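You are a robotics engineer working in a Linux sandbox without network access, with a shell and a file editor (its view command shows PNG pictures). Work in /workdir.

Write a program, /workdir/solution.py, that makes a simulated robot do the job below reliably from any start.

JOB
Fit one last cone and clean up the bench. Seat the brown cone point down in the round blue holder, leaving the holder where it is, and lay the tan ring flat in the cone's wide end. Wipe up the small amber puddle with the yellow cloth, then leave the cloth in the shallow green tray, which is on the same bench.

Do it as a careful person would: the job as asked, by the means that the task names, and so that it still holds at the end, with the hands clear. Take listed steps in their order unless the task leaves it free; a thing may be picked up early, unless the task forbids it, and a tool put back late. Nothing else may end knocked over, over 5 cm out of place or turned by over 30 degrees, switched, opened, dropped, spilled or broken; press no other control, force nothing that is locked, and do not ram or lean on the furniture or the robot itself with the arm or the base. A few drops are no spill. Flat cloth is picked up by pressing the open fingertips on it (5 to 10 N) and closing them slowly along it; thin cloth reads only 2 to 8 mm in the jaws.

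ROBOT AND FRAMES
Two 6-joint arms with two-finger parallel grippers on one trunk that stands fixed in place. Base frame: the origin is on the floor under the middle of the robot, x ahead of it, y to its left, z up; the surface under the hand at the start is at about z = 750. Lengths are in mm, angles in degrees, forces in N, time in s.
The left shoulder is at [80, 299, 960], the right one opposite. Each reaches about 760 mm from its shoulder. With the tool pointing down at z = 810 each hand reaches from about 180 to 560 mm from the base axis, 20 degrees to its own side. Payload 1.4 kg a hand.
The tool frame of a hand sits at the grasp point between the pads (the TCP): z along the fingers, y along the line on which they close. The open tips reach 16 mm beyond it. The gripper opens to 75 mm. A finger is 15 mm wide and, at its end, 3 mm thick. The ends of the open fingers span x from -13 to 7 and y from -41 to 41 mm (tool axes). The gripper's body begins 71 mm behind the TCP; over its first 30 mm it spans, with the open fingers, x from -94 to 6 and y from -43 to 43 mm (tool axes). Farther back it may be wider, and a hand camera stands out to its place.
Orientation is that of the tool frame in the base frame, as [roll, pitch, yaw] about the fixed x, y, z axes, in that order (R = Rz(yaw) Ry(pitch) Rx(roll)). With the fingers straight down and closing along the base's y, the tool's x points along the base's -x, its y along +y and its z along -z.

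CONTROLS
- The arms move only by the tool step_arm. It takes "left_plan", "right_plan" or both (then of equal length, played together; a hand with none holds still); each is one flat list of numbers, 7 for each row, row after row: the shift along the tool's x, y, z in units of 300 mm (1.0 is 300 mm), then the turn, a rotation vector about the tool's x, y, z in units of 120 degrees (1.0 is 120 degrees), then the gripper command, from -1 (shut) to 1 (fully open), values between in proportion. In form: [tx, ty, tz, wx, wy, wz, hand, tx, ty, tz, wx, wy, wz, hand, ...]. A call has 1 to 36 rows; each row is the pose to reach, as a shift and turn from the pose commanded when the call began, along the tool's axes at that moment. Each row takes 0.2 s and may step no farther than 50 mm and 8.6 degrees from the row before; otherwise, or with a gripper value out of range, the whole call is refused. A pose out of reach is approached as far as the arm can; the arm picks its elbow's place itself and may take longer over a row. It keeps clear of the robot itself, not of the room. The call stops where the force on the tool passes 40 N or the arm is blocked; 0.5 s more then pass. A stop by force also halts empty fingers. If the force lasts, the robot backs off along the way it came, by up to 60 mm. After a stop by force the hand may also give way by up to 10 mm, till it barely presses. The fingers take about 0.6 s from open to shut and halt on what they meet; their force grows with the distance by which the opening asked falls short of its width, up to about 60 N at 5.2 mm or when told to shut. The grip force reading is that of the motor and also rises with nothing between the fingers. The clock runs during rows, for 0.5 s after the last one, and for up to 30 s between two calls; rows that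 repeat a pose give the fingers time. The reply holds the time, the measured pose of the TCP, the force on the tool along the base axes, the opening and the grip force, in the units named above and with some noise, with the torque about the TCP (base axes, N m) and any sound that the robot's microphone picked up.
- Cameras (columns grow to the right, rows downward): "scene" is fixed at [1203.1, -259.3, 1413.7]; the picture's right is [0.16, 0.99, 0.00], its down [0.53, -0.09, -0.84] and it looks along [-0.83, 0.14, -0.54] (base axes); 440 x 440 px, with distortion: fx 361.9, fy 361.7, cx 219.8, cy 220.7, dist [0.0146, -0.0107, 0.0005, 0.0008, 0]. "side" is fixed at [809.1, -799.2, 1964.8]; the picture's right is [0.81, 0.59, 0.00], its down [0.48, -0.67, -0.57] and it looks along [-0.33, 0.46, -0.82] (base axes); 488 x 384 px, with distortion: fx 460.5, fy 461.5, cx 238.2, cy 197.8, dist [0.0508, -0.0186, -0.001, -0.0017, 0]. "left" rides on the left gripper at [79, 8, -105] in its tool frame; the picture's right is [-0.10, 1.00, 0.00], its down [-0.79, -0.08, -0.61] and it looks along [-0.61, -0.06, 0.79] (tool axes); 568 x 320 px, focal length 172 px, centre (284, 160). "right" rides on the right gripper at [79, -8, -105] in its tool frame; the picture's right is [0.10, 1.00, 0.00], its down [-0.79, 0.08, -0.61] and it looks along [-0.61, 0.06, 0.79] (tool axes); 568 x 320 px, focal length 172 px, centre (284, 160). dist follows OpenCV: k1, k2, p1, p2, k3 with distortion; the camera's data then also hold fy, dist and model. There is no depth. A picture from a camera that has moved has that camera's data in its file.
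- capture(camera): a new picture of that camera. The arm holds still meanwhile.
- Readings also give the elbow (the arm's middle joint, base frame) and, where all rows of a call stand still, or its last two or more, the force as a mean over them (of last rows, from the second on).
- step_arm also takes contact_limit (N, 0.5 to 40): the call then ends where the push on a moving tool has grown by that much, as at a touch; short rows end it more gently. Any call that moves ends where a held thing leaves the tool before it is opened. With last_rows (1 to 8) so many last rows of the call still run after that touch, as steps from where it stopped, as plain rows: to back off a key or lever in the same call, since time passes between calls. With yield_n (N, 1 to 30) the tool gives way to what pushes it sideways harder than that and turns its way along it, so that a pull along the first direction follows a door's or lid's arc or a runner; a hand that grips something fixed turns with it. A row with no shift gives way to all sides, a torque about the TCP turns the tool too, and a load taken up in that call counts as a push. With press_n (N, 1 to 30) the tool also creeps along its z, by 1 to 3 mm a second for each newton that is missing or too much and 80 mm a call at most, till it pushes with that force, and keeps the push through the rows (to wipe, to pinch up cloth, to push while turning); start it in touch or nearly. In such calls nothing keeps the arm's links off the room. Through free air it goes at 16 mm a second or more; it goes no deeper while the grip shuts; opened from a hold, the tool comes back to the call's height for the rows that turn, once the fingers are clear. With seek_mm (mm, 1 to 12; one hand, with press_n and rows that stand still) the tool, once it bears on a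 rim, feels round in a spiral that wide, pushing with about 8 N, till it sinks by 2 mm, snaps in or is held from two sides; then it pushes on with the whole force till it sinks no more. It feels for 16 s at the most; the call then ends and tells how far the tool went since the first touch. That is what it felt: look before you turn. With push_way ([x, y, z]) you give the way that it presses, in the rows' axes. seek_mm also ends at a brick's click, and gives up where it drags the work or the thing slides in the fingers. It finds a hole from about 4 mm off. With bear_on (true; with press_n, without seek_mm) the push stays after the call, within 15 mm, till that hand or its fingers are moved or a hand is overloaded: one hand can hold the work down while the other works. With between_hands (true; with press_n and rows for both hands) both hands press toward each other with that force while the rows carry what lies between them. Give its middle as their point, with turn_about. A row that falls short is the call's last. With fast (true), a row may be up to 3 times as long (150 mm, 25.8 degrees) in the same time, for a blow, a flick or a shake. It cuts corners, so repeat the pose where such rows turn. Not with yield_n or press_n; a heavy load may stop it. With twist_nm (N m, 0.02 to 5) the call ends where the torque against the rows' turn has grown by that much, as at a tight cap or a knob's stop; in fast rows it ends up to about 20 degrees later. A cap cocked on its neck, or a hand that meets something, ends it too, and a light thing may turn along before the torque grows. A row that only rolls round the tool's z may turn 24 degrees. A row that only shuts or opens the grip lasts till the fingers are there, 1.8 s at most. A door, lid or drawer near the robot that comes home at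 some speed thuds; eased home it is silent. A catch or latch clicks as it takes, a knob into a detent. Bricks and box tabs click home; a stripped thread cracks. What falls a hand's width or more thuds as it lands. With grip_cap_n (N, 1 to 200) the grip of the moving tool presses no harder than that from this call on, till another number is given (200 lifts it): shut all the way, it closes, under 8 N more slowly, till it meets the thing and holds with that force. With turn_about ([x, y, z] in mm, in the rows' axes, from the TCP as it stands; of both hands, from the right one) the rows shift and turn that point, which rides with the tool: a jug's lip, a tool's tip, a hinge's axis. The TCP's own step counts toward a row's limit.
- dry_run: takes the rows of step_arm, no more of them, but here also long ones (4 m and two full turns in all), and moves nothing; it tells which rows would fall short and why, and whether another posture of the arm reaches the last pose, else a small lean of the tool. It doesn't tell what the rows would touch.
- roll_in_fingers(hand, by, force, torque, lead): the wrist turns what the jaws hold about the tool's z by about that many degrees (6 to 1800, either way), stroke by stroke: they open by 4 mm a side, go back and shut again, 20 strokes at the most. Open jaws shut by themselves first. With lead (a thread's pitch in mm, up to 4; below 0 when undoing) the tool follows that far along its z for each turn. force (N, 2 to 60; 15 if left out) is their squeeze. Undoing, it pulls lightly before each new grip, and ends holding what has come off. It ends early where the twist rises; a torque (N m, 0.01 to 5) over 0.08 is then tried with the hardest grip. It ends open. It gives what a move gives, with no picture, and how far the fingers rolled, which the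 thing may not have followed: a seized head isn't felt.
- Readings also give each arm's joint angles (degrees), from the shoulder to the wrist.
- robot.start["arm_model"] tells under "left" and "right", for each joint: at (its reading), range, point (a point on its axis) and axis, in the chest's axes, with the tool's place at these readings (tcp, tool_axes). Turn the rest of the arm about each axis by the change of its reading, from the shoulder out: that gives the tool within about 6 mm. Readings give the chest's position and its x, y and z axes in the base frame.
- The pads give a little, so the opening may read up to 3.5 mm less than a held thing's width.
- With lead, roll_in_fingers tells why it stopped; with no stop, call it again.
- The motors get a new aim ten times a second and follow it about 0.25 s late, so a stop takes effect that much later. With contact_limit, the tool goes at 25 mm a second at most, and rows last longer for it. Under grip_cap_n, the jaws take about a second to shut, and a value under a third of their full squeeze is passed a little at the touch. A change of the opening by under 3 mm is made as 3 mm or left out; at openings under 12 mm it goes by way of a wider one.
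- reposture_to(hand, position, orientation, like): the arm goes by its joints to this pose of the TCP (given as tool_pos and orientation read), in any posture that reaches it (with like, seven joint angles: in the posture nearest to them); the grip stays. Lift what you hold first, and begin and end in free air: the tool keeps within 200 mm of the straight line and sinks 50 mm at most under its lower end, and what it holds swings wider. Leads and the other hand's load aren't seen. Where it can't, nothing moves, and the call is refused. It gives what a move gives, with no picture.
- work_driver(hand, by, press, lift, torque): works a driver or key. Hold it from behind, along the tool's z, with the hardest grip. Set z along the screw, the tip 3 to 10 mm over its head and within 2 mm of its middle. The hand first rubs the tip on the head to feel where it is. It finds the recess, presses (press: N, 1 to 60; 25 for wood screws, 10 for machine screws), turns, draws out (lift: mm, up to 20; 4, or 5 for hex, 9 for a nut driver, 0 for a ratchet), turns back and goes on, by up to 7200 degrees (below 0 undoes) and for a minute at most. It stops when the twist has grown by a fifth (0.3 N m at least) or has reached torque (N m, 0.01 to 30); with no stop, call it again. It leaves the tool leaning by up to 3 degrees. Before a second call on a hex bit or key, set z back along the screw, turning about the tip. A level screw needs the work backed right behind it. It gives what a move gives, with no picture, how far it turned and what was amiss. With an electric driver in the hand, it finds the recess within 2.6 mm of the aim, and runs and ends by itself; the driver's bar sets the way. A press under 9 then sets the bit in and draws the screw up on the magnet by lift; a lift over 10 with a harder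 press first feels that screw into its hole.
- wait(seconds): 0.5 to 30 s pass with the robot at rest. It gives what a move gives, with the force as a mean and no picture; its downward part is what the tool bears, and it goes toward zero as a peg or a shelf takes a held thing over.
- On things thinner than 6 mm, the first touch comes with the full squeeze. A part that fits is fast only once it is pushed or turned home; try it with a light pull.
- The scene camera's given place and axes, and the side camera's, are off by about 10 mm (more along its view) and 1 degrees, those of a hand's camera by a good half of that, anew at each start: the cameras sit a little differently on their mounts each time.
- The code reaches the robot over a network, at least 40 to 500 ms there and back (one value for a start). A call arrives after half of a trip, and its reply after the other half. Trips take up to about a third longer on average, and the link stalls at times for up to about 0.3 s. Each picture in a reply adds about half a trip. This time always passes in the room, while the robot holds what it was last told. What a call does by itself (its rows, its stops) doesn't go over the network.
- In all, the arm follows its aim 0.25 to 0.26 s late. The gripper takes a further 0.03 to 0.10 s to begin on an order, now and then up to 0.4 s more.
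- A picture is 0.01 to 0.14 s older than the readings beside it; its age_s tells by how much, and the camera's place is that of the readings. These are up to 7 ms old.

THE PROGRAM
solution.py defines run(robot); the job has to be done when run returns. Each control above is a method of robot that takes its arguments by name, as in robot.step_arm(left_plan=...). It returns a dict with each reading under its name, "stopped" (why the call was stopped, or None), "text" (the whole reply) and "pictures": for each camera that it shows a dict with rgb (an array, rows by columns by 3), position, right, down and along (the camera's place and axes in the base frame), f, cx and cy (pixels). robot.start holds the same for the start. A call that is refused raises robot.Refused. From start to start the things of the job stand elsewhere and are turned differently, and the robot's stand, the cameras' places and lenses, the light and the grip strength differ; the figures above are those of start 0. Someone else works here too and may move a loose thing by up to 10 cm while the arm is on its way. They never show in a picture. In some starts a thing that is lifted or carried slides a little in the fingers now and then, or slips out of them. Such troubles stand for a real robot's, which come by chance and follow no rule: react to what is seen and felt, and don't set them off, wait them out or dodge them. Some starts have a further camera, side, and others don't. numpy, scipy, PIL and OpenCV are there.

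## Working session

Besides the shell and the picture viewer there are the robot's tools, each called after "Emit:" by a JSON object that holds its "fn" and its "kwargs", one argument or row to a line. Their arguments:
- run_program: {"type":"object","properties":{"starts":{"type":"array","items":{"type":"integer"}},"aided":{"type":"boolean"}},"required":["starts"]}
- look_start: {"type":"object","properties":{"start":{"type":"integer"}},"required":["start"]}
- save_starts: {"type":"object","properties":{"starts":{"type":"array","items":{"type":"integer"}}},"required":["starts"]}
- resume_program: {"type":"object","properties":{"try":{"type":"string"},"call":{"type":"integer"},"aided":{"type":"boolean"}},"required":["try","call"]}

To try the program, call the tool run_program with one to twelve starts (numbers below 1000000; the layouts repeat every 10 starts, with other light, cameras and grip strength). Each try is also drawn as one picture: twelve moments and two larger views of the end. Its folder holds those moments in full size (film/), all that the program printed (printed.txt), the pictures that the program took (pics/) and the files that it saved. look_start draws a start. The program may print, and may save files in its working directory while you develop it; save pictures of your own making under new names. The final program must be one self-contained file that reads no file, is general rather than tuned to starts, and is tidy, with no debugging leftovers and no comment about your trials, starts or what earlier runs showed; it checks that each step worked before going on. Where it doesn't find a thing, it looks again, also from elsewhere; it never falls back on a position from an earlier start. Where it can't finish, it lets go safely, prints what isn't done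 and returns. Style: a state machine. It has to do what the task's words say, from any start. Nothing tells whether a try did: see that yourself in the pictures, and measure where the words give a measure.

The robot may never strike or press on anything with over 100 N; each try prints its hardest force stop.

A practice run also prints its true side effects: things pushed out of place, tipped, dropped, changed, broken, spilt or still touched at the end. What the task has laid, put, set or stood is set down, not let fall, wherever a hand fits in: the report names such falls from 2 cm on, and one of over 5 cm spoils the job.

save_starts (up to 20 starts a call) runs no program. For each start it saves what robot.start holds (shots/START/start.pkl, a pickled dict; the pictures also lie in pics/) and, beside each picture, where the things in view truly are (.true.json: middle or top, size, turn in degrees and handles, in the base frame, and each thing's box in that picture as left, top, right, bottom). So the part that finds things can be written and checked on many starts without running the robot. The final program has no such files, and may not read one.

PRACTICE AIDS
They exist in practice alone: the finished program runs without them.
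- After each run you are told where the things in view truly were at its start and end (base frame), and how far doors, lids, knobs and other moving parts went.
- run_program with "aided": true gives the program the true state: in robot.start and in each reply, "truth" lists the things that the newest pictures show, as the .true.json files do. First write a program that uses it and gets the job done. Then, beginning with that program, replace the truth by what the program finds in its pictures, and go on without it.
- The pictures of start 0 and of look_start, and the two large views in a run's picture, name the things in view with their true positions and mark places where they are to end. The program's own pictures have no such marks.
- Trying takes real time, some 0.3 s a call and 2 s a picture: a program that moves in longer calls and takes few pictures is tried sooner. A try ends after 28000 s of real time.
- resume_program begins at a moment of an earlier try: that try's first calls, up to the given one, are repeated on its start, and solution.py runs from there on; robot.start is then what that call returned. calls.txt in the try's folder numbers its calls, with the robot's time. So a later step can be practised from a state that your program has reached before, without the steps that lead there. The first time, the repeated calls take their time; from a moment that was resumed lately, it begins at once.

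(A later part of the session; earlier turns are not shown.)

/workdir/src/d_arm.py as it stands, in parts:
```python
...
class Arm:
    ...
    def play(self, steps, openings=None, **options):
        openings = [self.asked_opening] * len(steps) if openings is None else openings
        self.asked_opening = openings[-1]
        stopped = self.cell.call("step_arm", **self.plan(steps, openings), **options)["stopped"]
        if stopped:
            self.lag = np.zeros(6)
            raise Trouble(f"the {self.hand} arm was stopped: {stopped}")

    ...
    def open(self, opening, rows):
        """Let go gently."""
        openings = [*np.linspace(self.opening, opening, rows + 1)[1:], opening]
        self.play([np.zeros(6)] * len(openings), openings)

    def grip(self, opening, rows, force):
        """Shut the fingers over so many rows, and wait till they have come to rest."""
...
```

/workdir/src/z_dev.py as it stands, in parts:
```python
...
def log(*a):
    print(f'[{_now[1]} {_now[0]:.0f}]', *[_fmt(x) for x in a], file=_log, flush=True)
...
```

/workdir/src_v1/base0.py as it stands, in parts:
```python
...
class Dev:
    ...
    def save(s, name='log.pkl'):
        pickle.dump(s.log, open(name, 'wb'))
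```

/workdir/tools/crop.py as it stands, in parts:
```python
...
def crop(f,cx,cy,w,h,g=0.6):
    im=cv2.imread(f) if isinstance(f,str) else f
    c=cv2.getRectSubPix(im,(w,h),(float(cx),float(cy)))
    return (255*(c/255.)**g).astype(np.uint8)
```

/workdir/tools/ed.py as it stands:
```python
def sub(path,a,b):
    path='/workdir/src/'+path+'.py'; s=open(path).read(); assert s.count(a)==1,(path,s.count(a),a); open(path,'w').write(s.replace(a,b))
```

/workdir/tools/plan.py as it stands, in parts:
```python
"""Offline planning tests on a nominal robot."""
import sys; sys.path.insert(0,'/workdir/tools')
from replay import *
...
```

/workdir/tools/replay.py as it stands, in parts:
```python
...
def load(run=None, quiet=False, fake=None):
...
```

View /workdir/runs/028_start70711/film.png

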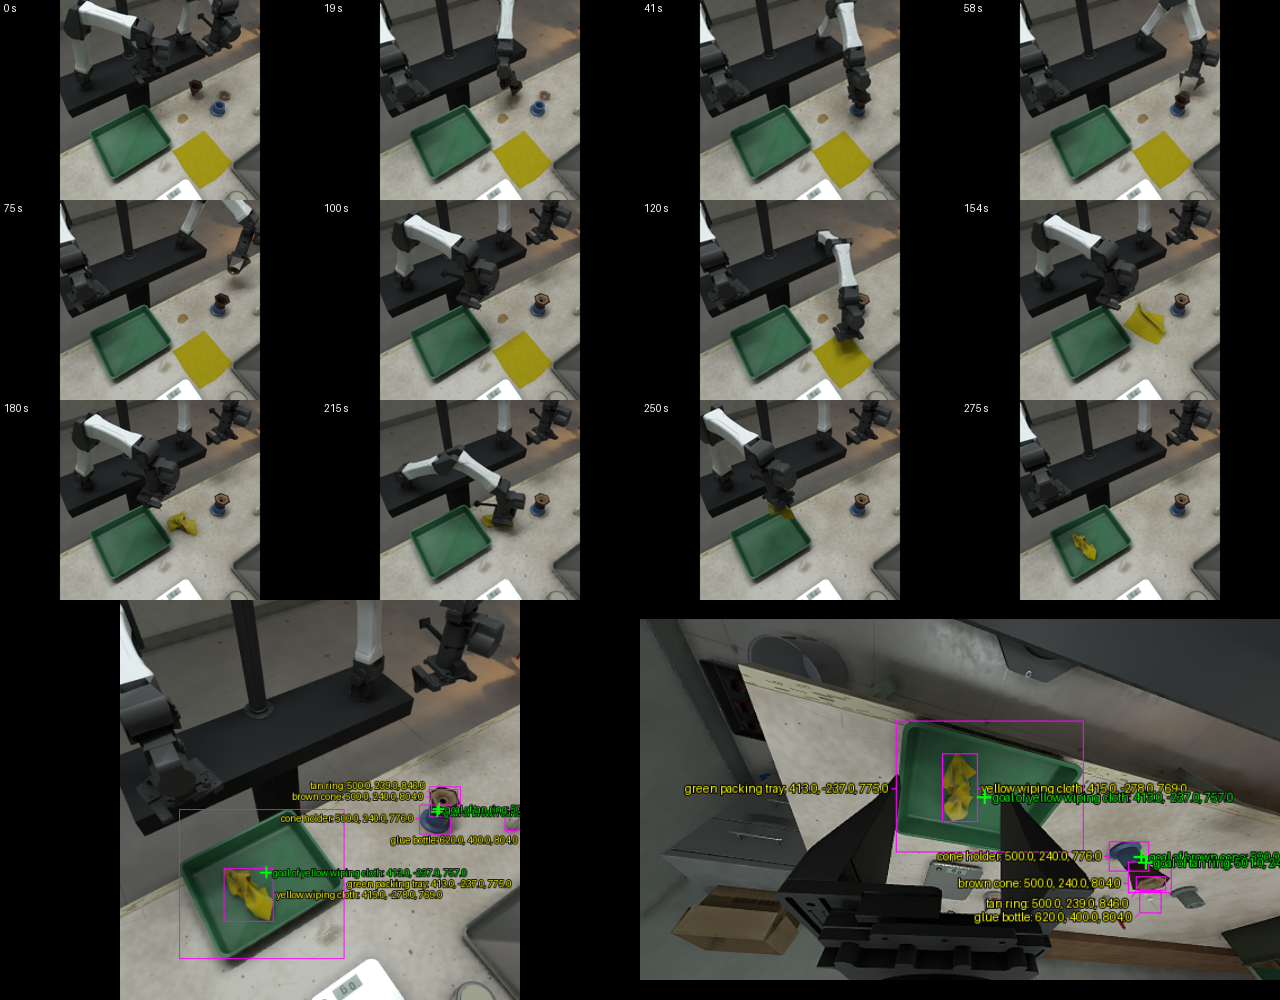

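View /workdir/runs/028_start314158/film.png

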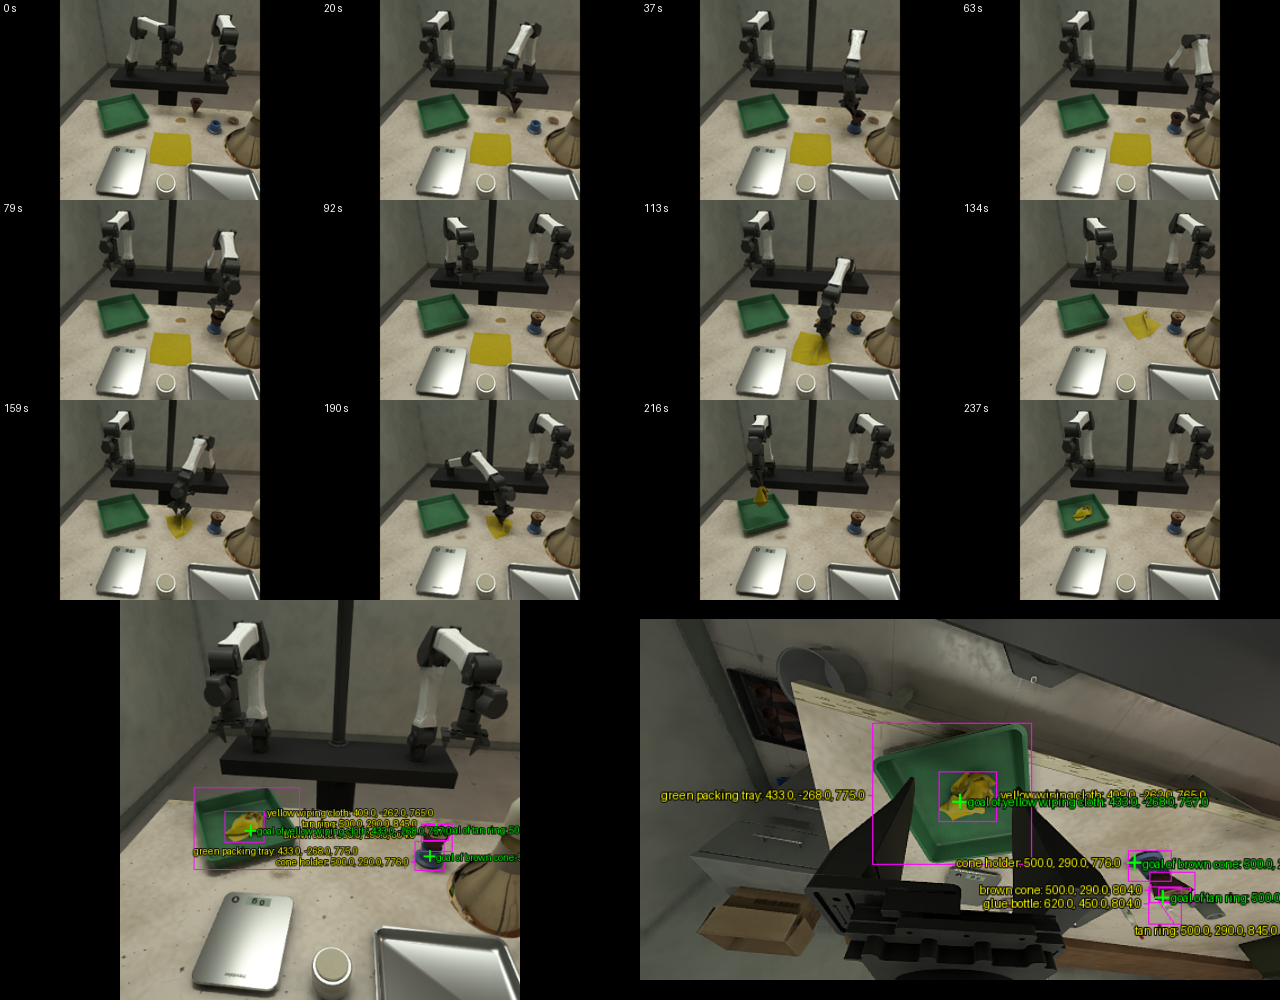

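View /workdir/view/a.png

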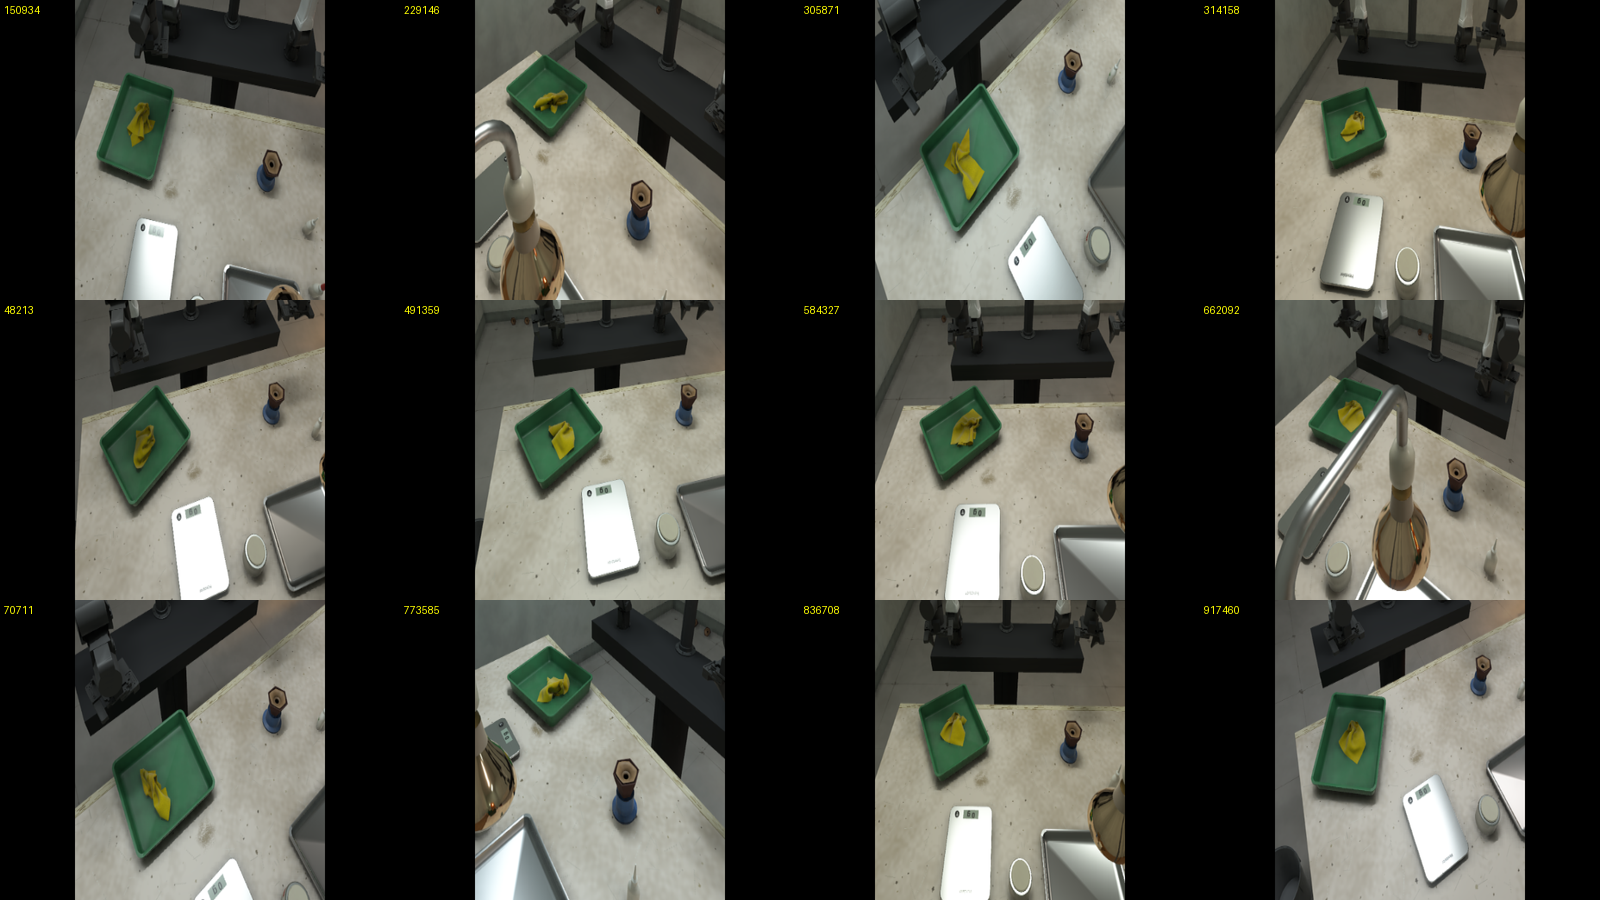

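```bash
cd /workdir && ls runs/028_start70711/pics | grep png | tr '\n' ' '; echo; ls runs/028_start70711/film; grep -l "left the tool" runs/*/printed.txt | head -40; grep -h "left the tool" runs/*/printed.txt | cut -c1-110 | sort | uniq -c
```

```text
000_left.png 000_right.png 000_scene.png 000_side.png 005_left.png 009_left.png 013_left.png 018_left.png 019_scene.png 021_left.png 024_left.png 025_left.png 027_left.png 036_left.png 040_left.png 043_left.png 049_left.png 054_left.png 055_scene.png 057_left.png 066_left.png 070_right.png 071_scene.png 072_side.png 076_left.png 079_left.png 096_right.png 097_scene.png 098_side.png 101_right.png 103_right.png 111_right.png 112_scene.png 113_side.png 116_right.png 118_right.png 125_right.png 126_scene.png 127_side.png 130_right.png 132_right.png 145_left.png 146_scene.png 147_side.png 149_scene.png 151_scene.png 158_right.png 161_left.png 
00_0s.png
01_19s.png
02_41s.png
03_58s.png
04_75s.png
05_100s.png
06_120s.png
07_154s.png
08_180s.png
09_215s.png
10_250s.png
11_275s.png
runs/024_start8004/printed.txt
runs/026_start9068/printed.txt
runs/028_start70711/printed.txt
      1 take_cloth: the right arm was stopped: stopped in row 5 (right hand): the held thing left the tool; the comman
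      3 take_cloth: the right arm was stopped: stopped in row 7 (right hand): the held thing left the tool; the comman
```

```bash
cd /workdir && python3 - <<'E'
from PIL import Image, ImageDraw
d='runs/028_start70711/pics/'
fs=['096_right','103_right','111_right','112_scene','118_right','125_right','126_scene','132_right']
c=Image.new('RGB',(568*3,330*3))
for k,f in enumerate(fs):
    i=Image.open(d+f+'.png').convert('RGB')
    if 'scene' in f: i=i.crop((60,int(i.height*.45),i.width,i.height)); i=i.resize((int(i.width*320/i.height),320))
    ImageDraw.Draw(i).text((4,4),f,fill=(255,0,0)); c.paste(i,(568*(k%3),330*(k//3)))
c.save('view/a.png')
E
for r in 024_start8004 026_start9068; do echo == $r; grep -n -B8 -A10 "left the tool" runs/$r/log.txt | cut -c1-260; done; grep -n "#dev" src/d_arm.py | cut -c1-260
```

```text
== 024_start8004
120-[76 144] move right [421.1 -269.4 900.0] off [-1.9 0.7 -0.8 -0.1 0.3 -0.4] F [0.8 0.2 1.2] w 59.5 el 96.9
121-[77 144] survey right holder:0.90/0.54[456.3 187.9 150.4] ring:0.86/0.67[340.4 225.2 67.0]
122-[77 144] cloth now [-0.2 -0.5] 1
123-[78 148] move right [419.1 -255.7 807.0] off [2.0 1.5 2.4 0.2 -0.2 0.5] F [-0.6 -0.7 1.6] w 59.5 el 107.1
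124-[79 148] survey right
125-[79 148] cloth now [0.2 1.4] 1
126-[80 150] move right [418.1 -248.8 775.6] off [-1.5 -0.7 1.4 0.2 -0.2 0.1] F [-0.1 -1.7 2.4] w 59.5 el 110.2
127-[81 152] move right [418.1 -248.8 767.6] off [-2.7 -0.2 3.9 -0.6 0.7 -0.3] F [-3.1 -0.5 12.9] w 59.5 el 109.5
128:[82 155]    TEXT stopped in row 5 (right hand): the held thing left the tool; the commanded pose is now the measured one
129:[82 155] TROUBLE the right arm was stopped: stopped in row 5 (right hand): the held thing left the tool; the commanded pose is now the measured one
130-[82 155]    TRUE (brown cone (450 190 804) 30 0 (754 854) ) (tan ring (335 227 758) -113 0 (750 766) ) (yellow wiping cloth (399 -247 760) None None None 795) (cone holder (450 190 776) -90 0 (750 802) )
131-[82 155] STATE recover
132-[83 157] move right [416.7 -269.2 900.0] off [-2.0 -0.6 -4.1 0.1 -0.0 -0.0] F [-4.5 0.0 -2.1] w 5.9 el 96.2
133-[83 157] STATE next_step
134-[83 157] STATE take_cloth
135-[84 160] move right [400.0 -120.0 980.0] off [2.8 0.9 0.3 0.2 -0.1 0.3] F [-4.9 -3.1 -1.7] w 74.5 el 71.3
136-[85 160] survey right holder:0.95/0.65[456.3 188.1 150.4] cone:0.94/0.64[456.6 188.3 150.4] ring:0.85/0.83[340.4 225.3 -113.0]
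137-[86 160] survey scene holder:0.97/0.58[456.2 188.0 150.4] tray:0.97/0.96[391.8 -409.1 83.8] cone:0.97/0.69[456.4 188.1 150.4] ring:0.86/0.83[340.3 225.1 126.9]
138-[87 160] survey side holder:0.95/0.45[456.2 188.0 150.4] tray:0.93/0.90[391.8 -409.0 83.8] cone:0.95/0.82[456.4 188.3 150.4] ring:0.89/0.82[340.3 225.1 -113.0]
139-[87 160] cloth 15360 [429.1 -287.2]
== 026_start9068
146-[83 155] move right [419.7 68.9 900.0] off [1.0 -1.7 0.1 -0.0 0.3 -0.4] F [-9.8 -9.6 -2.7] w 59.8 el 54.2
147-[84 155] survey right holder:0.92/0.48[496.7 291.1 91.1]
148-[84 155] cloth now [-1.7 -0.5] 1
149-[85 158] move right [440.6 90.3 804.2] off [-0.3 1.4 1.0 -0.1 -0.0 0.1] F [-4.9 -6.2 -0.2] w 59.8 el 50.9
150-[86 158] survey right
151-[86 158] cloth now [-1.2 0.3] 1
152-[87 160] move right [451.1 101.0 775.1] off [0.4 1.8 0.2 0.2 -0.2 0.2] F [-6.1 -6.2 1.0] w 59.8 el 43.3
153-[88 164] move right [451.1 101.0 767.1] off [-1.3 -1.3 0.0 -0.6 -0.0 0.2] F [-1.3 -0.7 9.1] w 59.8 el 44.1
154:[89 172]    TEXT stopped in row 7 (right hand): the held thing left the tool; the commanded pose is now the measured one
155:[89 172] TROUBLE the right arm was stopped: stopped in row 7 (right hand): the held thing left the tool; the commanded pose is now the measured one 
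156-[89 172]    TRUE (brown cone (500 290 804) -30 1 (754 854) ) (tan ring (500 291 846) 31 1 (837 854) ) (yellow wiping cloth (461 101 755) None None None 773) (cone holder (500 290 776) -90 0 (750 802) )
157-[89 172] STATE recover
158-[90 175] move right [422.5 68.6 900.0] off [-0.0 -2.6 -8.3 -1.1 1.1 0.1] F [2.7 1.2 -1.0] w 3.1 el 53.6
159-[90 175] STATE next_step
160-[90 175] STATE take_cloth
161-[91 177] move right [400.0 -120.0 980.0] off [-1.0 0.4 2.1 0.6 -0.7 -0.0] F [2.1 1.9 0.1] w 75.1 el 71.4
162-[92 177] survey right holder:0.94/0.66[496.5 290.9 91.1] tray:0.97/0.60NO cone:0.92/0.45[496.9 290.9 -28.4]
163-[93 177] survey scene holder:0.96/0.59[496.6 290.8 91.1] tray:0.97/0.99[432.1 -269.7 120.3]
164-[94 177] survey side holder:0.90/0.59[496.7 291.0 91.1] tray:0.97/0.98[432.1 -269.5 120.3]
165-[94 177] cloth 13308 [435.8 67.8]
129:        log("move", self.hand, goal[:3, 3], "off", gap(goal, self.pose), "F", np.array(self.cell.reading[self.hand + "_ft_force"]), "w", self.opening, "el", self.joints[2])  #dev
173:            log("grip", self.hand, opening, before, "->", self.opening, self.cell.reading[self.hand + "_gripper_force"], "F", np.array(self.cell.reading[self.hand + "_ft_force"]))  #dev
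```

View /workdir/view/a.png

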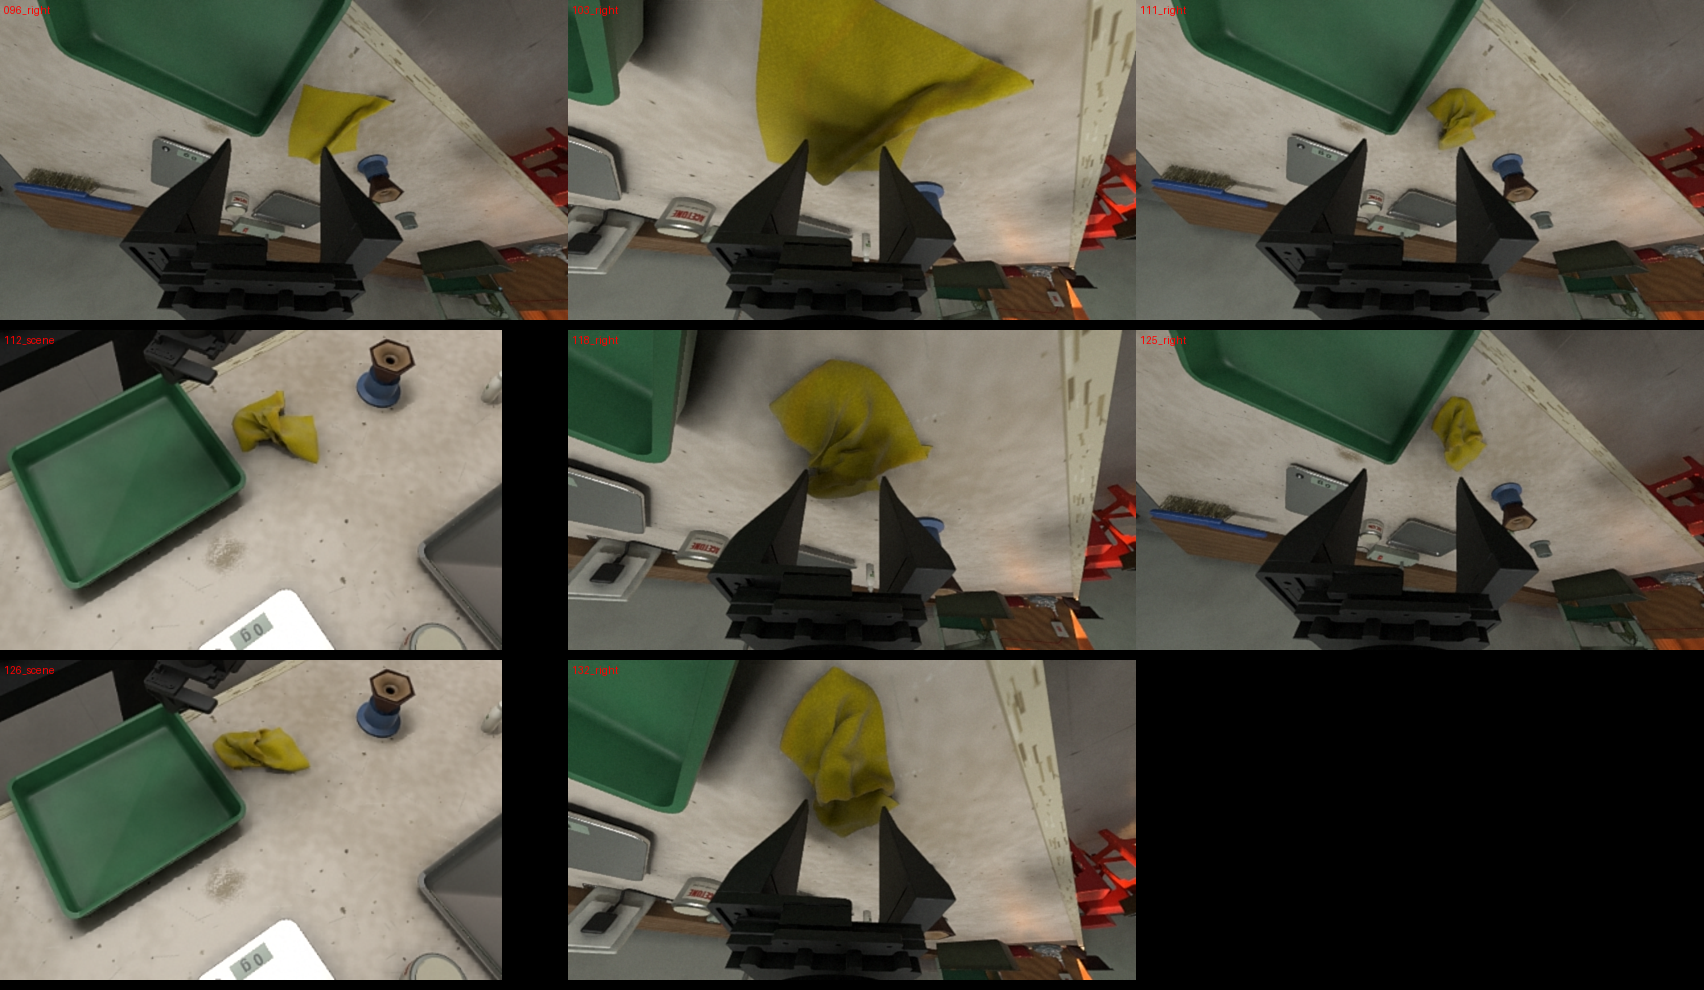

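```bash
cd /workdir && sed -n '/    def open(self/,$p' src/d_arm.py; head -18 src/a_geom.py; grep -n "\.open(\|\.grip(" src/*.py | cut -c1-160; grep -h "TEXT" runs/0[12]*/log.txt | sed 's/.*TEXT//; s/row [0-9]*/row N/' | cut -c1-110 | sort | uniq -c | sort -rn | head
```

```text
    def open(self, opening, rows):
        """Let go gently."""
        openings = [*np.linspace(self.opening, opening, rows + 1)[1:], opening]
        self.play([np.zeros(6)] * len(openings), openings)

    def grip(self, opening, rows, force):
        """Shut the fingers over so many rows, and wait till they have come to rest."""
        openings = [*np.linspace(self.asked_opening, opening, rows + 1)[1:], opening]
        self.play([np.zeros(6)] * len(openings), openings, grip_cap_n=force)
        for _ in range(4):
            before = self.opening
            self.play([np.zeros(6)])
            log("grip", self.hand, opening, before, "->", self.opening, self.cell.reading[self.hand + "_gripper_force"], "F", np.array(self.cell.reading[self.hand + "_ft_force"]))  #dev
            if abs(self.opening - before) < 0.5:
                return
"""Seat the cone in its holder, lay the ring in it, wipe up the puddle, put the cloth in the tray.

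Things are found by colour and measured by fitting their outlines.  The same outlines calibrate the
arms and cameras as the job goes on, so that all moves are planned in true bench coordinates.
Lengths are in mm, angles in degrees; a pose is a 4 x 4 matrix.
"""
from collections import namedtuple
from itertools import product

import cv2
import numpy as np
from numpy.linalg import inv, norm
from scipy import ndimage
from scipy.spatial import ConvexHull
from scipy.spatial.transform import Rotation

BENCH = 750.0
UP = np.array([0.0, 0.0, 1.0])
src/e_job.py:199:        arm.grip(grip.asked, rows, grip.force)
src/e_job.py:216:        load.arm.open(load.grip.wide, rows)
src/x1.py:26:    L.grip(0, rows=8, rest=3, grip_cap_n=20); cell.view('left'); cell.view('scene'); true('cone')
src/x1.py:45:    L.grip(30, rows=4); held2, v = in_hand(held)
src/x2.py:25:    L.grip(0, rows=8, rest=3, grip_cap_n=20)
src/x2.py:40:    L.grip(30, rows=4)
src/x2.py:50:    L.grip(45, rows=6, rest=3, grip_cap_n=15)
src/x2.py:65:    L.grip(75, rows=6); _, v = ring_in_hand(held)
src/x3.py:33:    R.grip(60, rows=1, rest=4, press_n=7, push_way=way); log('pose', to_six(inv(at(p, 0, lean)) @ R.pose)); cell.view('right')
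src/x3.py:34:    R.grip(0, rows=12, rest=3, press_n=7, push_way=way); log('pose', to_six(inv(at(p, 0, lean)) @ R.pose)); cell.view('right'); cell.view('scene')
src/x3.py:39:    R.move(at(q, 8, 15, yaw), SLOW); R.grip(60, rows=4)
src/x3.py:46:    R.grip(60, rows=1, rest=4, press_n=7, push_way=way); log('pose', to_six(inv(at(mid, 0, lean)) @ R.pose)); cell.view('right')
src/x3.py:47:    R.grip(0, rows=12, rest=3, press_n=7, push_way=way); log('pose', to_six(inv(at(mid, 0, lean)) @ R.pose)); cell.view('right'); cell.view('scene'
    575  every row Nis in reach
     41  left hand out of reach, approached as far as the arm can: row N (row 1: the arm would meet the robot's body; 
     11  heard: thud
      8  left hand out of reach, approached as far as the arm can: row N (row 8: the arm would meet the robot's body; 
      3  left hand would fall short: row N (row 2: the arm would meet the other arm; short by 133.0 mm and 0.0 degrees
      2  stopped in row N (right hand): the held thing left the tool; the commanded pose is now the measured one
      2  left hand would fall short: row N, 2 (row 1: the arm would meet the other arm; short by 88.0 mm and 8.0 degre
      2  left hand would fall short: row N (row 2: the arm would meet the robot's body; short by 58.0 mm and 0.0 degre
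      2  left hand would fall short: row N (row 2: the arm would meet the robot's body; short by 11.0 mm and 0.0 degre
      2  left hand would fall short: row N (row 2: the arm would meet the other arm; short by 131.0 mm and 0.0 degrees
```

```bash
cd /workdir && python3 - <<'E'
import sys
sys.path.insert(0,'/workdir/tools')
from ed import sub
p='src/d_arm.py'
s=open(p).read()
i=s.index('    def open(self, opening, rows):')
s=s[:i]+'''    def set_fingers(self, opening, rows, **options):
        """Open or shut over so many rows, and go on, past any stop, till the fingers are there or at rest."""
        openings = [*np.linspace(self.opening, opening, rows + 1)[1:], opening]
        for _ in range(5):
            before = self.opening
            with suppress(Trouble):
                self.play([np.zeros(6)] * len(openings), openings, **options)
            log("fingers", self.hand, opening, before, "->", self.opening, self.cell.reading[self.hand + "_gripper_force"], "F", np.array(self.cell.reading[self.hand + "_ft_force"]))  #dev
            if abs(self.opening - opening) < 1 or abs(self.opening - before) < 0.5:
                return
            openings, options = [opening], {}
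'''
open(p,'w').write(s)
sub('a_geom','from collections import namedtuple\n','from collections import namedtuple\nfrom contextlib import suppress\n')
sub('e_job','arm.grip(grip.asked, rows, grip.force)','arm.set_fingers(grip.asked, rows, grip_cap_n=grip.force)')
sub('e_job','load.arm.open(load.grip.wide, rows)','load.arm.set_fingers(load.grip.wide, rows)')
E
grep -n "open(\|grip(" src/f_fault.py src/z_dev.py | cut -c1-160; python3 tools/build.py dev e_job; grep -h " grip " runs/025*/log.txt | cut -c1-100 | head -20
```

```text
src/z_dev.py:3:_log = open('log.txt', 'w'); _calls = []; _truth = {}; _now = [0., 0]
src/z_dev.py:36:    finally: pickle.dump(_calls, open('calls.pkl', 'wb'))
1749 lines
[10 18] grip left 0 11.2 -> 11.2 20.5 F [-0.8 -0.2 2.2]
[37 53] grip left 45 57 -> 57 15.1 F [1.3 1.3 -0.4]
[64 107] grip left 0 2.2 -> 2.2 59.6 F [-0.8 -0.8 9.9]
[84 142] grip right 0 2.6 -> 2.6 50.2 F [0.9 1.1 10.1]
[10 18] grip left 0 11.5 -> 11.5 20.9 F [0.2 0.2 2.2]
[43 63] grip left 45 57.4 -> 57.4 12.7 F [0.4 0.0 -0.2]
[67 106] grip left 0 2.2 -> 2.2 60.1 F [-5.6 2.7 9.0]
[88 150] grip right 0 7.2 -> 7.2 6.6 F [-4.3 -2.6 10.1]
[13 22] grip left 0 11.5 -> 11.5 20.8 F [1.2 -0.5 0.0]
[40 58] grip left 45 57.2 -> 57.2 14.6 F [-1.4 -0.1 1.4]
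[67 103] grip left 0 2 -> 2 43.5 F [-1.5 0.4 9.9]
[87 139] grip right 0 2.2 -> 2.2 52.8 F [1.6 1.7 9.1]
[11 18] grip left 0 11.5 -> 11.5 19.5 F [-0.5 0.3 1.4]
[32 48] grip left 45 57.3 -> 57.3 13.1 F [1.0 1.0 0.1]
[57 94] grip left 0 2.2 -> 2.2 39.6 F [-3.5 1.7 10.1]
[79 134] grip right 0 5.8 -> 5.8 8.6 F [0.2 2.7 8.6]
[10 18] grip left 0 11.6 -> 11.6 21.6 F [-0.7 0.8 1.6]
[39 53] grip left 45 57.1 -> 57.1 13.1 F [-1.6 -0.3 -0.3]
[66 96] grip right 0 2 -> 2 52.5 F [3.2 0.6 9.9]
[85 130] grip right 0 6.8 -> 6.8 8.1 F [-1.1 -0.4 10.7]
```

Emit:
{"fn": "run_program", "kwargs": {
  "starts": [70711,311,321,331,318,328,338,315,310,319],
  "aided": false
}}

```text
start 70711: the program ran to its end; ended at 232 s after 111 calls; force stops 0; side effects: none; picture: runs/029_start70711/film.png
truly, at the start (base frame, mm): brown cone middle [351.0, 191.0, 799.0], turned 154.0 degrees; blue cone holder top [500.0, 240.0, 755.0], turned -90.0 degrees; tan ring middle [448.0, 342.0, 758.0], turned -174.0 degrees; yellow wiping cloth middle [658.0, 0.0, 751.0], its own corners [[553.0, 98.0, 751.0], [557.0, -99.0, 751.0], [756.0, -95.0, 751.0], [751.0, 102.0, 752.0]], 100% lying open; green packing tray middle [413.0, -237.0, 775.0], turned 0.0 degrees; cone holder middle [500.0, 240.0, 776.0], turned -90.0 degrees; glue bottle middle [620.0, 400.0, 804.0], turned -80.0 degrees
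truly, at the end (base frame, mm): brown cone middle [500.0, 240.0, 804.0], turned 150.0 degrees; blue cone holder top [500.0, 240.0, 755.0], turned -90.0 degrees; tan ring middle [500.0, 240.0, 845.0], turned -150.0 degrees; yellow wiping cloth middle [418.0, -267.0, 765.0], its own corners [[347.0, -201.0, 765.0], [364.0, -327.0, 755.0], [462.0, -314.0, 755.0], [472.0, -205.0, 756.0]], 34% lying open; green packing tray middle [413.0, -237.0, 775.0], turned 0.0 degrees; cone holder middle [500.0, 240.0, 776.0], turned -90.0 degrees; glue bottle middle [620.0, 400.0, 804.0], turned -80.0 degrees
truly, parts that move: bench scale tare button slides from 0 (shut) to 2 (open) mm: -0 at the start, -0 to -0 on the way, -0 at the end
The job is done.

start 311: the program ran to its end; ended at 248 s after 119 calls; force stops 0; side effects: none; picture: runs/029_start311/film.png
truly, at the start (base frame, mm): brown cone middle [351.0, 191.0, 799.0], turned 154.0 degrees; blue cone holder top [500.0, 240.0, 755.0], turned -90.0 degrees; tan ring middle [448.0, 342.0, 758.0], turned -174.0 degrees; yellow wiping cloth middle [658.0, 0.0, 751.0], its own corners [[553.0, 98.0, 751.0], [557.0, -99.0, 751.0], [756.0, -95.0, 751.0], [751.0, 102.0, 752.0]], 100% lying open; green packing tray middle [413.0, -237.0, 775.0], turned 0.0 degrees; cone holder middle [500.0, 240.0, 776.0], turned -90.0 degrees; glue bottle middle [620.0, 400.0, 804.0], turned -80.0 degrees
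truly, at the end (base frame, mm): brown cone middle [500.0, 240.0, 804.0], turned 150.0 degrees; blue cone holder top [500.0, 240.0, 755.0], turned -90.0 degrees; tan ring middle [500.0, 240.0, 845.0], turned -150.0 degrees; yellow wiping cloth middle [423.0, -286.0, 764.0], its own corners [[420.0, -197.0, 756.0], [345.0, -337.0, 755.0], [506.0, -362.0, 755.0], [452.0, -207.0, 756.0]], 47% lying open; green packing tray middle [413.0, -237.0, 775.0], turned 0.0 degrees; cone holder middle [500.0, 240.0, 776.0], turned -90.0 degrees; glue bottle middle [620.0, 400.0, 804.0], turned -80.0 degrees
truly, parts that move: bench scale tare button slides from 0 (shut) to 2 (open) mm: -0 at the start, -0 to -0 on the way, -0 at the end
The job is done.

start 321: the program ran to its end; ended at 194 s after 110 calls; force stops 0; side effects: none; picture: runs/029_start321/film.png
truly, at the start (base frame, mm): brown cone middle [351.0, 191.0, 799.0], turned 154.0 degrees; blue cone holder top [500.0, 240.0, 755.0], turned -90.0 degrees; tan ring middle [448.0, 342.0, 758.0], turned -174.0 degrees; yellow wiping cloth middle [658.0, 0.0, 751.0], its own corners [[553.0, 98.0, 751.0], [557.0, -99.0, 751.0], [756.0, -95.0, 751.0], [751.0, 102.0, 752.0]], 100% lying open; green packing tray middle [413.0, -237.0, 775.0], turned 0.0 degrees; cone holder middle [500.0, 240.0, 776.0], turned -90.0 degrees; glue bottle middle [620.0, 400.0, 804.0], turned -80.0 degrees
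truly, at the end (base frame, mm): brown cone middle [500.0, 240.0, 804.0], turned 150.0 degrees; blue cone holder top [500.0, 240.0, 755.0], turned -90.0 degrees; tan ring middle [499.0, 239.0, 846.0], turned 150.0 degrees; yellow wiping cloth middle [421.0, -269.0, 764.0], its own corners [[423.0, -187.0, 758.0], [357.0, -321.0, 756.0], [439.0, -237.0, 756.0], [488.0, -220.0, 756.0]], 35% lying open; green packing tray middle [413.0, -237.0, 775.0], turned 0.0 degrees; cone holder middle [500.0, 240.0, 776.0], turned -90.0 degrees; glue bottle middle [620.0, 400.0, 804.0], turned -80.0 degrees
truly, parts that move: bench scale tare button slides from 0 (shut) to 2 (open) mm: -0 at the start, -0 to -0 on the way, -0 at the end
The job is done.

start 331: the program ran to its end; ended at 181 s after 102 calls; force stops 0; side effects: none; picture: runs/029_start331/film.png
truly, at the start (base frame, mm): brown cone middle [351.0, 191.0, 799.0], turned 154.0 degrees; blue cone holder top [500.0, 240.0, 755.0], turned -90.0 degrees; tan ring middle [448.0, 342.0, 758.0], turned -174.0 degrees; yellow wiping cloth middle [658.0, 0.0, 751.0], its own corners [[553.0, 98.0, 751.0], [557.0, -99.0, 751.0], [756.0, -95.0, 751.0], [751.0, 102.0, 752.0]], 100% lying open; green packing tray middle [413.0, -237.0, 775.0], turned 0.0 degrees; cone holder middle [500.0, 240.0, 776.0], turned -90.0 degrees; glue bottle middle [620.0, 400.0, 804.0], turned -80.0 degrees
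truly, at the end (base frame, mm): brown cone middle [500.0, 240.0, 804.0], turned 150.0 degrees; blue cone holder top [500.0, 240.0, 755.0], turned -90.0 degrees; tan ring middle [500.0, 241.0, 845.0], turned 150.0 degrees; yellow wiping cloth middle [417.0, -269.0, 766.0], its own corners [[351.0, -189.0, 757.0], [373.0, -331.0, 755.0], [438.0, -256.0, 755.0], [474.0, -209.0, 756.0]], 33% lying open; green packing tray middle [413.0, -237.0, 775.0], turned 0.0 degrees; cone holder middle [500.0, 240.0, 776.0], turned -90.0 degrees; glue bottle middle [620.0, 400.0, 804.0], turned -80.0 degrees
truly, parts that move: bench scale tare button slides from 0 (shut) to 2 (open) mm: -0 at the start, -0 to -0 on the way, -0 at the end
The job is done.

start 318: the program ran to its end; ended at 276 s after 137 calls; force stops 0; side effects: none; picture: runs/029_start318/film.png
truly, at the start (base frame, mm): brown cone middle [360.0, 190.0, 799.0], turned -90.0 degrees; blue cone holder top [500.0, 290.0, 755.0], turned -90.0 degrees; tan ring middle [413.0, 417.0, 758.0], turned 49.0 degrees; yellow wiping cloth middle [658.0, 50.0, 751.0], its own corners [[553.0, 148.0, 751.0], [557.0, -49.0, 751.0], [756.0, -45.0, 751.0], [751.0, 152.0, 752.0]], 100% lying open; green packing tray middle [433.0, -268.0, 775.0], turned 120.0 degrees; cone holder middle [500.0, 290.0, 776.0], turned -90.0 degrees; glue bottle middle [620.0, 450.0, 804.0], turned -80.0 degrees
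truly, at the end (base frame, mm): brown cone middle [500.0, 290.0, 804.0], turned -90.0 degrees; blue cone holder top [500.0, 290.0, 755.0], turned -90.0 degrees; tan ring middle [500.0, 290.0, 845.0], turned 30.0 degrees; yellow wiping cloth middle [398.0, -277.0, 767.0], its own corners [[429.0, -191.0, 770.0], [386.0, -336.0, 755.0], [450.0, -288.0, 761.0], [437.0, -226.0, 762.0]], 28% lying open; green packing tray middle [433.0, -268.0, 775.0], turned 120.0 degrees; cone holder middle [500.0, 290.0, 776.0], turned -90.0 degrees; glue bottle middle [620.0, 450.0, 804.0], turned -80.0 degrees
truly, parts that move: bench scale tare button slides from 0 (shut) to 2 (open) mm: -0 at the start, -0 to -0 on the way, -0 at the end
The job is done.

start 328: the program ran to its end; ended at 189 s after 102 calls; force stops 0; side effects: none; picture: runs/029_start328/film.png
truly, at the start (base frame, mm): brown cone middle [360.0, 190.0, 799.0], turned -90.0 degrees; blue cone holder top [500.0, 290.0, 755.0], turned -90.0 degrees; tan ring middle [413.0, 417.0, 758.0], turned 49.0 degrees; yellow wiping cloth middle [658.0, 50.0, 751.0], its own corners [[553.0, 148.0, 751.0], [557.0, -49.0, 751.0], [756.0, -45.0, 751.0], [751.0, 152.0, 752.0]], 100% lying open; green packing tray middle [433.0, -268.0, 775.0], turned 120.0 degrees; cone holder middle [500.0, 290.0, 776.0], turned -90.0 degrees; glue bottle middle [620.0, 450.0, 804.0], turned -80.0 degrees
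truly, at the end (base frame, mm): brown cone middle [501.0, 290.0, 804.0], turned -89.0 degrees; blue cone holder top [501.0, 290.0, 755.0], turned -89.0 degrees; tan ring middle [501.0, 290.0, 845.0], turned 31.0 degrees; yellow wiping cloth middle [416.0, -275.0, 766.0], its own corners [[364.0, -204.0, 758.0], [384.0, -316.0, 756.0], [498.0, -325.0, 761.0], [500.0, -277.0, 760.0]], 27% lying open; green packing tray middle [433.0, -268.0, 775.0], turned 120.0 degrees; cone holder middle [501.0, 290.0, 776.0], turned -89.0 degrees; glue bottle middle [620.0, 450.0, 804.0], turned -80.0 degrees
truly, parts that move: bench scale tare button slides from 0 (shut) to 2 (open) mm: -0 at the start, -0 to -0 on the way, -0 at the end
The job is done.

start 338: the program ran to its end; ended at 276 s after 132 calls; force stops 0; side effects: none; picture: runs/029_start338/film.png
truly, at the start (base frame, mm): brown cone middle [360.0, 190.0, 799.0], turned -90.0 degrees; blue cone holder top [500.0, 290.0, 755.0], turned -90.0 degrees; tan ring middle [413.0, 417.0, 758.0], turned 49.0 degrees; yellow wiping cloth middle [658.0, 50.0, 751.0], its own corners [[553.0, 148.0, 751.0], [557.0, -49.0, 751.0], [756.0, -45.0, 751.0], [751.0, 152.0, 752.0]], 100% lying open; green packing tray middle [433.0, -268.0, 775.0], turned 120.0 degrees; cone holder middle [500.0, 290.0, 776.0], turned -90.0 degrees; glue bottle middle [620.0, 450.0, 804.0], turned -80.0 degrees
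truly, at the end (base frame, mm): brown cone middle [500.0, 290.0, 804.0], turned -90.0 degrees; blue cone holder top [500.0, 290.0, 755.0], turned -90.0 degrees; tan ring middle [500.0, 290.0, 845.0], turned 30.0 degrees; yellow wiping cloth middle [387.0, -279.0, 765.0], its own corners [[376.0, -198.0, 758.0], [370.0, -349.0, 757.0], [457.0, -307.0, 755.0], [415.0, -220.0, 756.0]], 30% lying open; green packing tray middle [433.0, -268.0, 775.0], turned 120.0 degrees; cone holder middle [500.0, 290.0, 776.0], turned -90.0 degrees; glue bottle middle [620.0, 450.0, 804.0], turned -80.0 degrees
truly, parts that move: bench scale tare button slides from 0 (shut) to 2 (open) mm: -0 at the start, -0 to -0 on the way, -0 at the end
The job is done.

start 315: the program ran to its end; ended at 193 s after 113 calls; force stops 0; side effects: none; picture: runs/029_start315/film.png
truly, at the start (base frame, mm): brown cone middle [379.0, 177.0, 799.0], turned -106.0 degrees; blue cone holder top [500.0, 190.0, 755.0], turned -90.0 degrees; tan ring middle [430.0, 336.0, 758.0], turned -57.0 degrees; yellow wiping cloth middle [658.0, -50.0, 751.0], its own corners [[553.0, 48.0, 751.0], [557.0, -149.0, 751.0], [756.0, -145.0, 751.0], [751.0, 52.0, 752.0]], 100% lying open; green packing tray middle [468.0, -343.0, 775.0], turned 11.0 degrees; cone holder middle [500.0, 190.0, 776.0], turned -90.0 degrees; glue bottle middle [620.0, 350.0, 804.0], turned -80.0 degrees
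truly, at the end (base frame, mm): brown cone middle [500.0, 190.0, 804.0], turned -90.0 degrees; blue cone holder top [500.0, 190.0, 755.0], turned -90.0 degrees; tan ring middle [499.0, 189.0, 845.0], turned -90.0 degrees; yellow wiping cloth middle [460.0, -320.0, 768.0], its own corners [[493.0, -397.0, 755.0], [400.0, -323.0, 755.0], [482.0, -362.0, 765.0], [499.0, -376.0, 763.0]], 22% lying open; green packing tray middle [468.0, -343.0, 775.0], turned 11.0 degrees; cone holder middle [500.0, 190.0, 776.0], turned -90.0 degrees; glue bottle middle [620.0, 350.0, 804.0], turned -80.0 degrees
truly, parts that move: bench scale tare button slides from 0 (shut) to 2 (open) mm: -0 at the start, -0 to -0 on the way, -0 at the end
The job is done.

start 310: the program ran to its end; ended at 194 s after 107 calls; force stops 0; side effects: none; picture: runs/029_start310/film.png
truly, at the start (base frame, mm): brown cone middle [334.0, 251.0, 799.0], turned -32.0 degrees; blue cone holder top [450.0, 290.0, 755.0], turned -90.0 degrees; tan ring middle [324.0, 383.0, 758.0], turned 141.0 degrees; yellow wiping cloth middle [608.0, 50.0, 751.0], its own corners [[503.0, 148.0, 751.0], [507.0, -49.0, 751.0], [706.0, -45.0, 751.0], [701.0, 152.0, 752.0]], 100% lying open; green packing tray middle [404.0, -357.0, 775.0], turned 60.0 degrees; cone holder middle [450.0, 290.0, 776.0], turned -90.0 degrees; glue bottle middle [570.0, 450.0, 804.0], turned -80.0 degrees
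truly, at the end (base frame, mm): brown cone middle [450.0, 290.0, 804.0], turned -29.0 degrees; blue cone holder top [451.0, 290.0, 755.0], turned -89.0 degrees; tan ring middle [450.0, 289.0, 846.0], turned 91.0 degrees; yellow wiping cloth middle [385.0, -345.0, 766.0], its own corners [[397.0, -392.0, 755.0], [315.0, -378.0, 755.0], [417.0, -419.0, 755.0], [476.0, -303.0, 755.0]], 32% lying open; green packing tray middle [404.0, -357.0, 775.0], turned 60.0 degrees; cone holder middle [451.0, 290.0, 776.0], turned -89.0 degrees; glue bottle middle [570.0, 450.0, 804.0], turned -80.0 degrees
truly, parts that move: bench scale tare button slides from 0 (shut) to 2 (open) mm: -0 at the start, -0 to -0 on the way, -0 at the end
The job is done.

start 319: the program ran to its end; ended at 184 s after 104 calls; force stops 0; side effects: none; picture: runs/029_start319/film.png
truly, at the start (base frame, mm): brown cone middle [340.0, 226.0, 799.0], turned -119.0 degrees; blue cone holder top [450.0, 290.0, 755.0], turned -90.0 degrees; tan ring middle [328.0, 368.0, 758.0], turned 137.0 degrees; yellow wiping cloth middle [608.0, 50.0, 751.0], its own corners [[503.0, 148.0, 751.0], [507.0, -49.0, 751.0], [706.0, -45.0, 751.0], [701.0, 152.0, 752.0]], 100% lying open; green packing tray middle [445.0, -311.0, 775.0], turned -151.0 degrees; cone holder middle [450.0, 290.0, 776.0], turned -90.0 degrees; glue bottle middle [570.0, 450.0, 804.0], turned -80.0 degrees
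truly, at the end (base frame, mm): brown cone middle [450.0, 290.0, 804.0], turned -150.0 degrees; blue cone holder top [450.0, 290.0, 755.0], turned -90.0 degrees; tan ring middle [450.0, 290.0, 845.0], turned 90.0 degrees; yellow wiping cloth middle [442.0, -290.0, 765.0], its own corners [[456.0, -343.0, 759.0], [400.0, -336.0, 756.0], [477.0, -327.0, 755.0], [538.0, -307.0, 755.0]], 30% lying open; green packing tray middle [445.0, -311.0, 775.0], turned -151.0 degrees; cone holder middle [450.0, 290.0, 776.0], turned -90.0 degrees; glue bottle middle [570.0, 450.0, 804.0], turned -80.0 degrees
truly, parts that move: bench scale tare button slides from 0 (shut) to 2 (open) mm: -0 at the start, -0 to -0 on the way, -0 at the end
The job is done.
```

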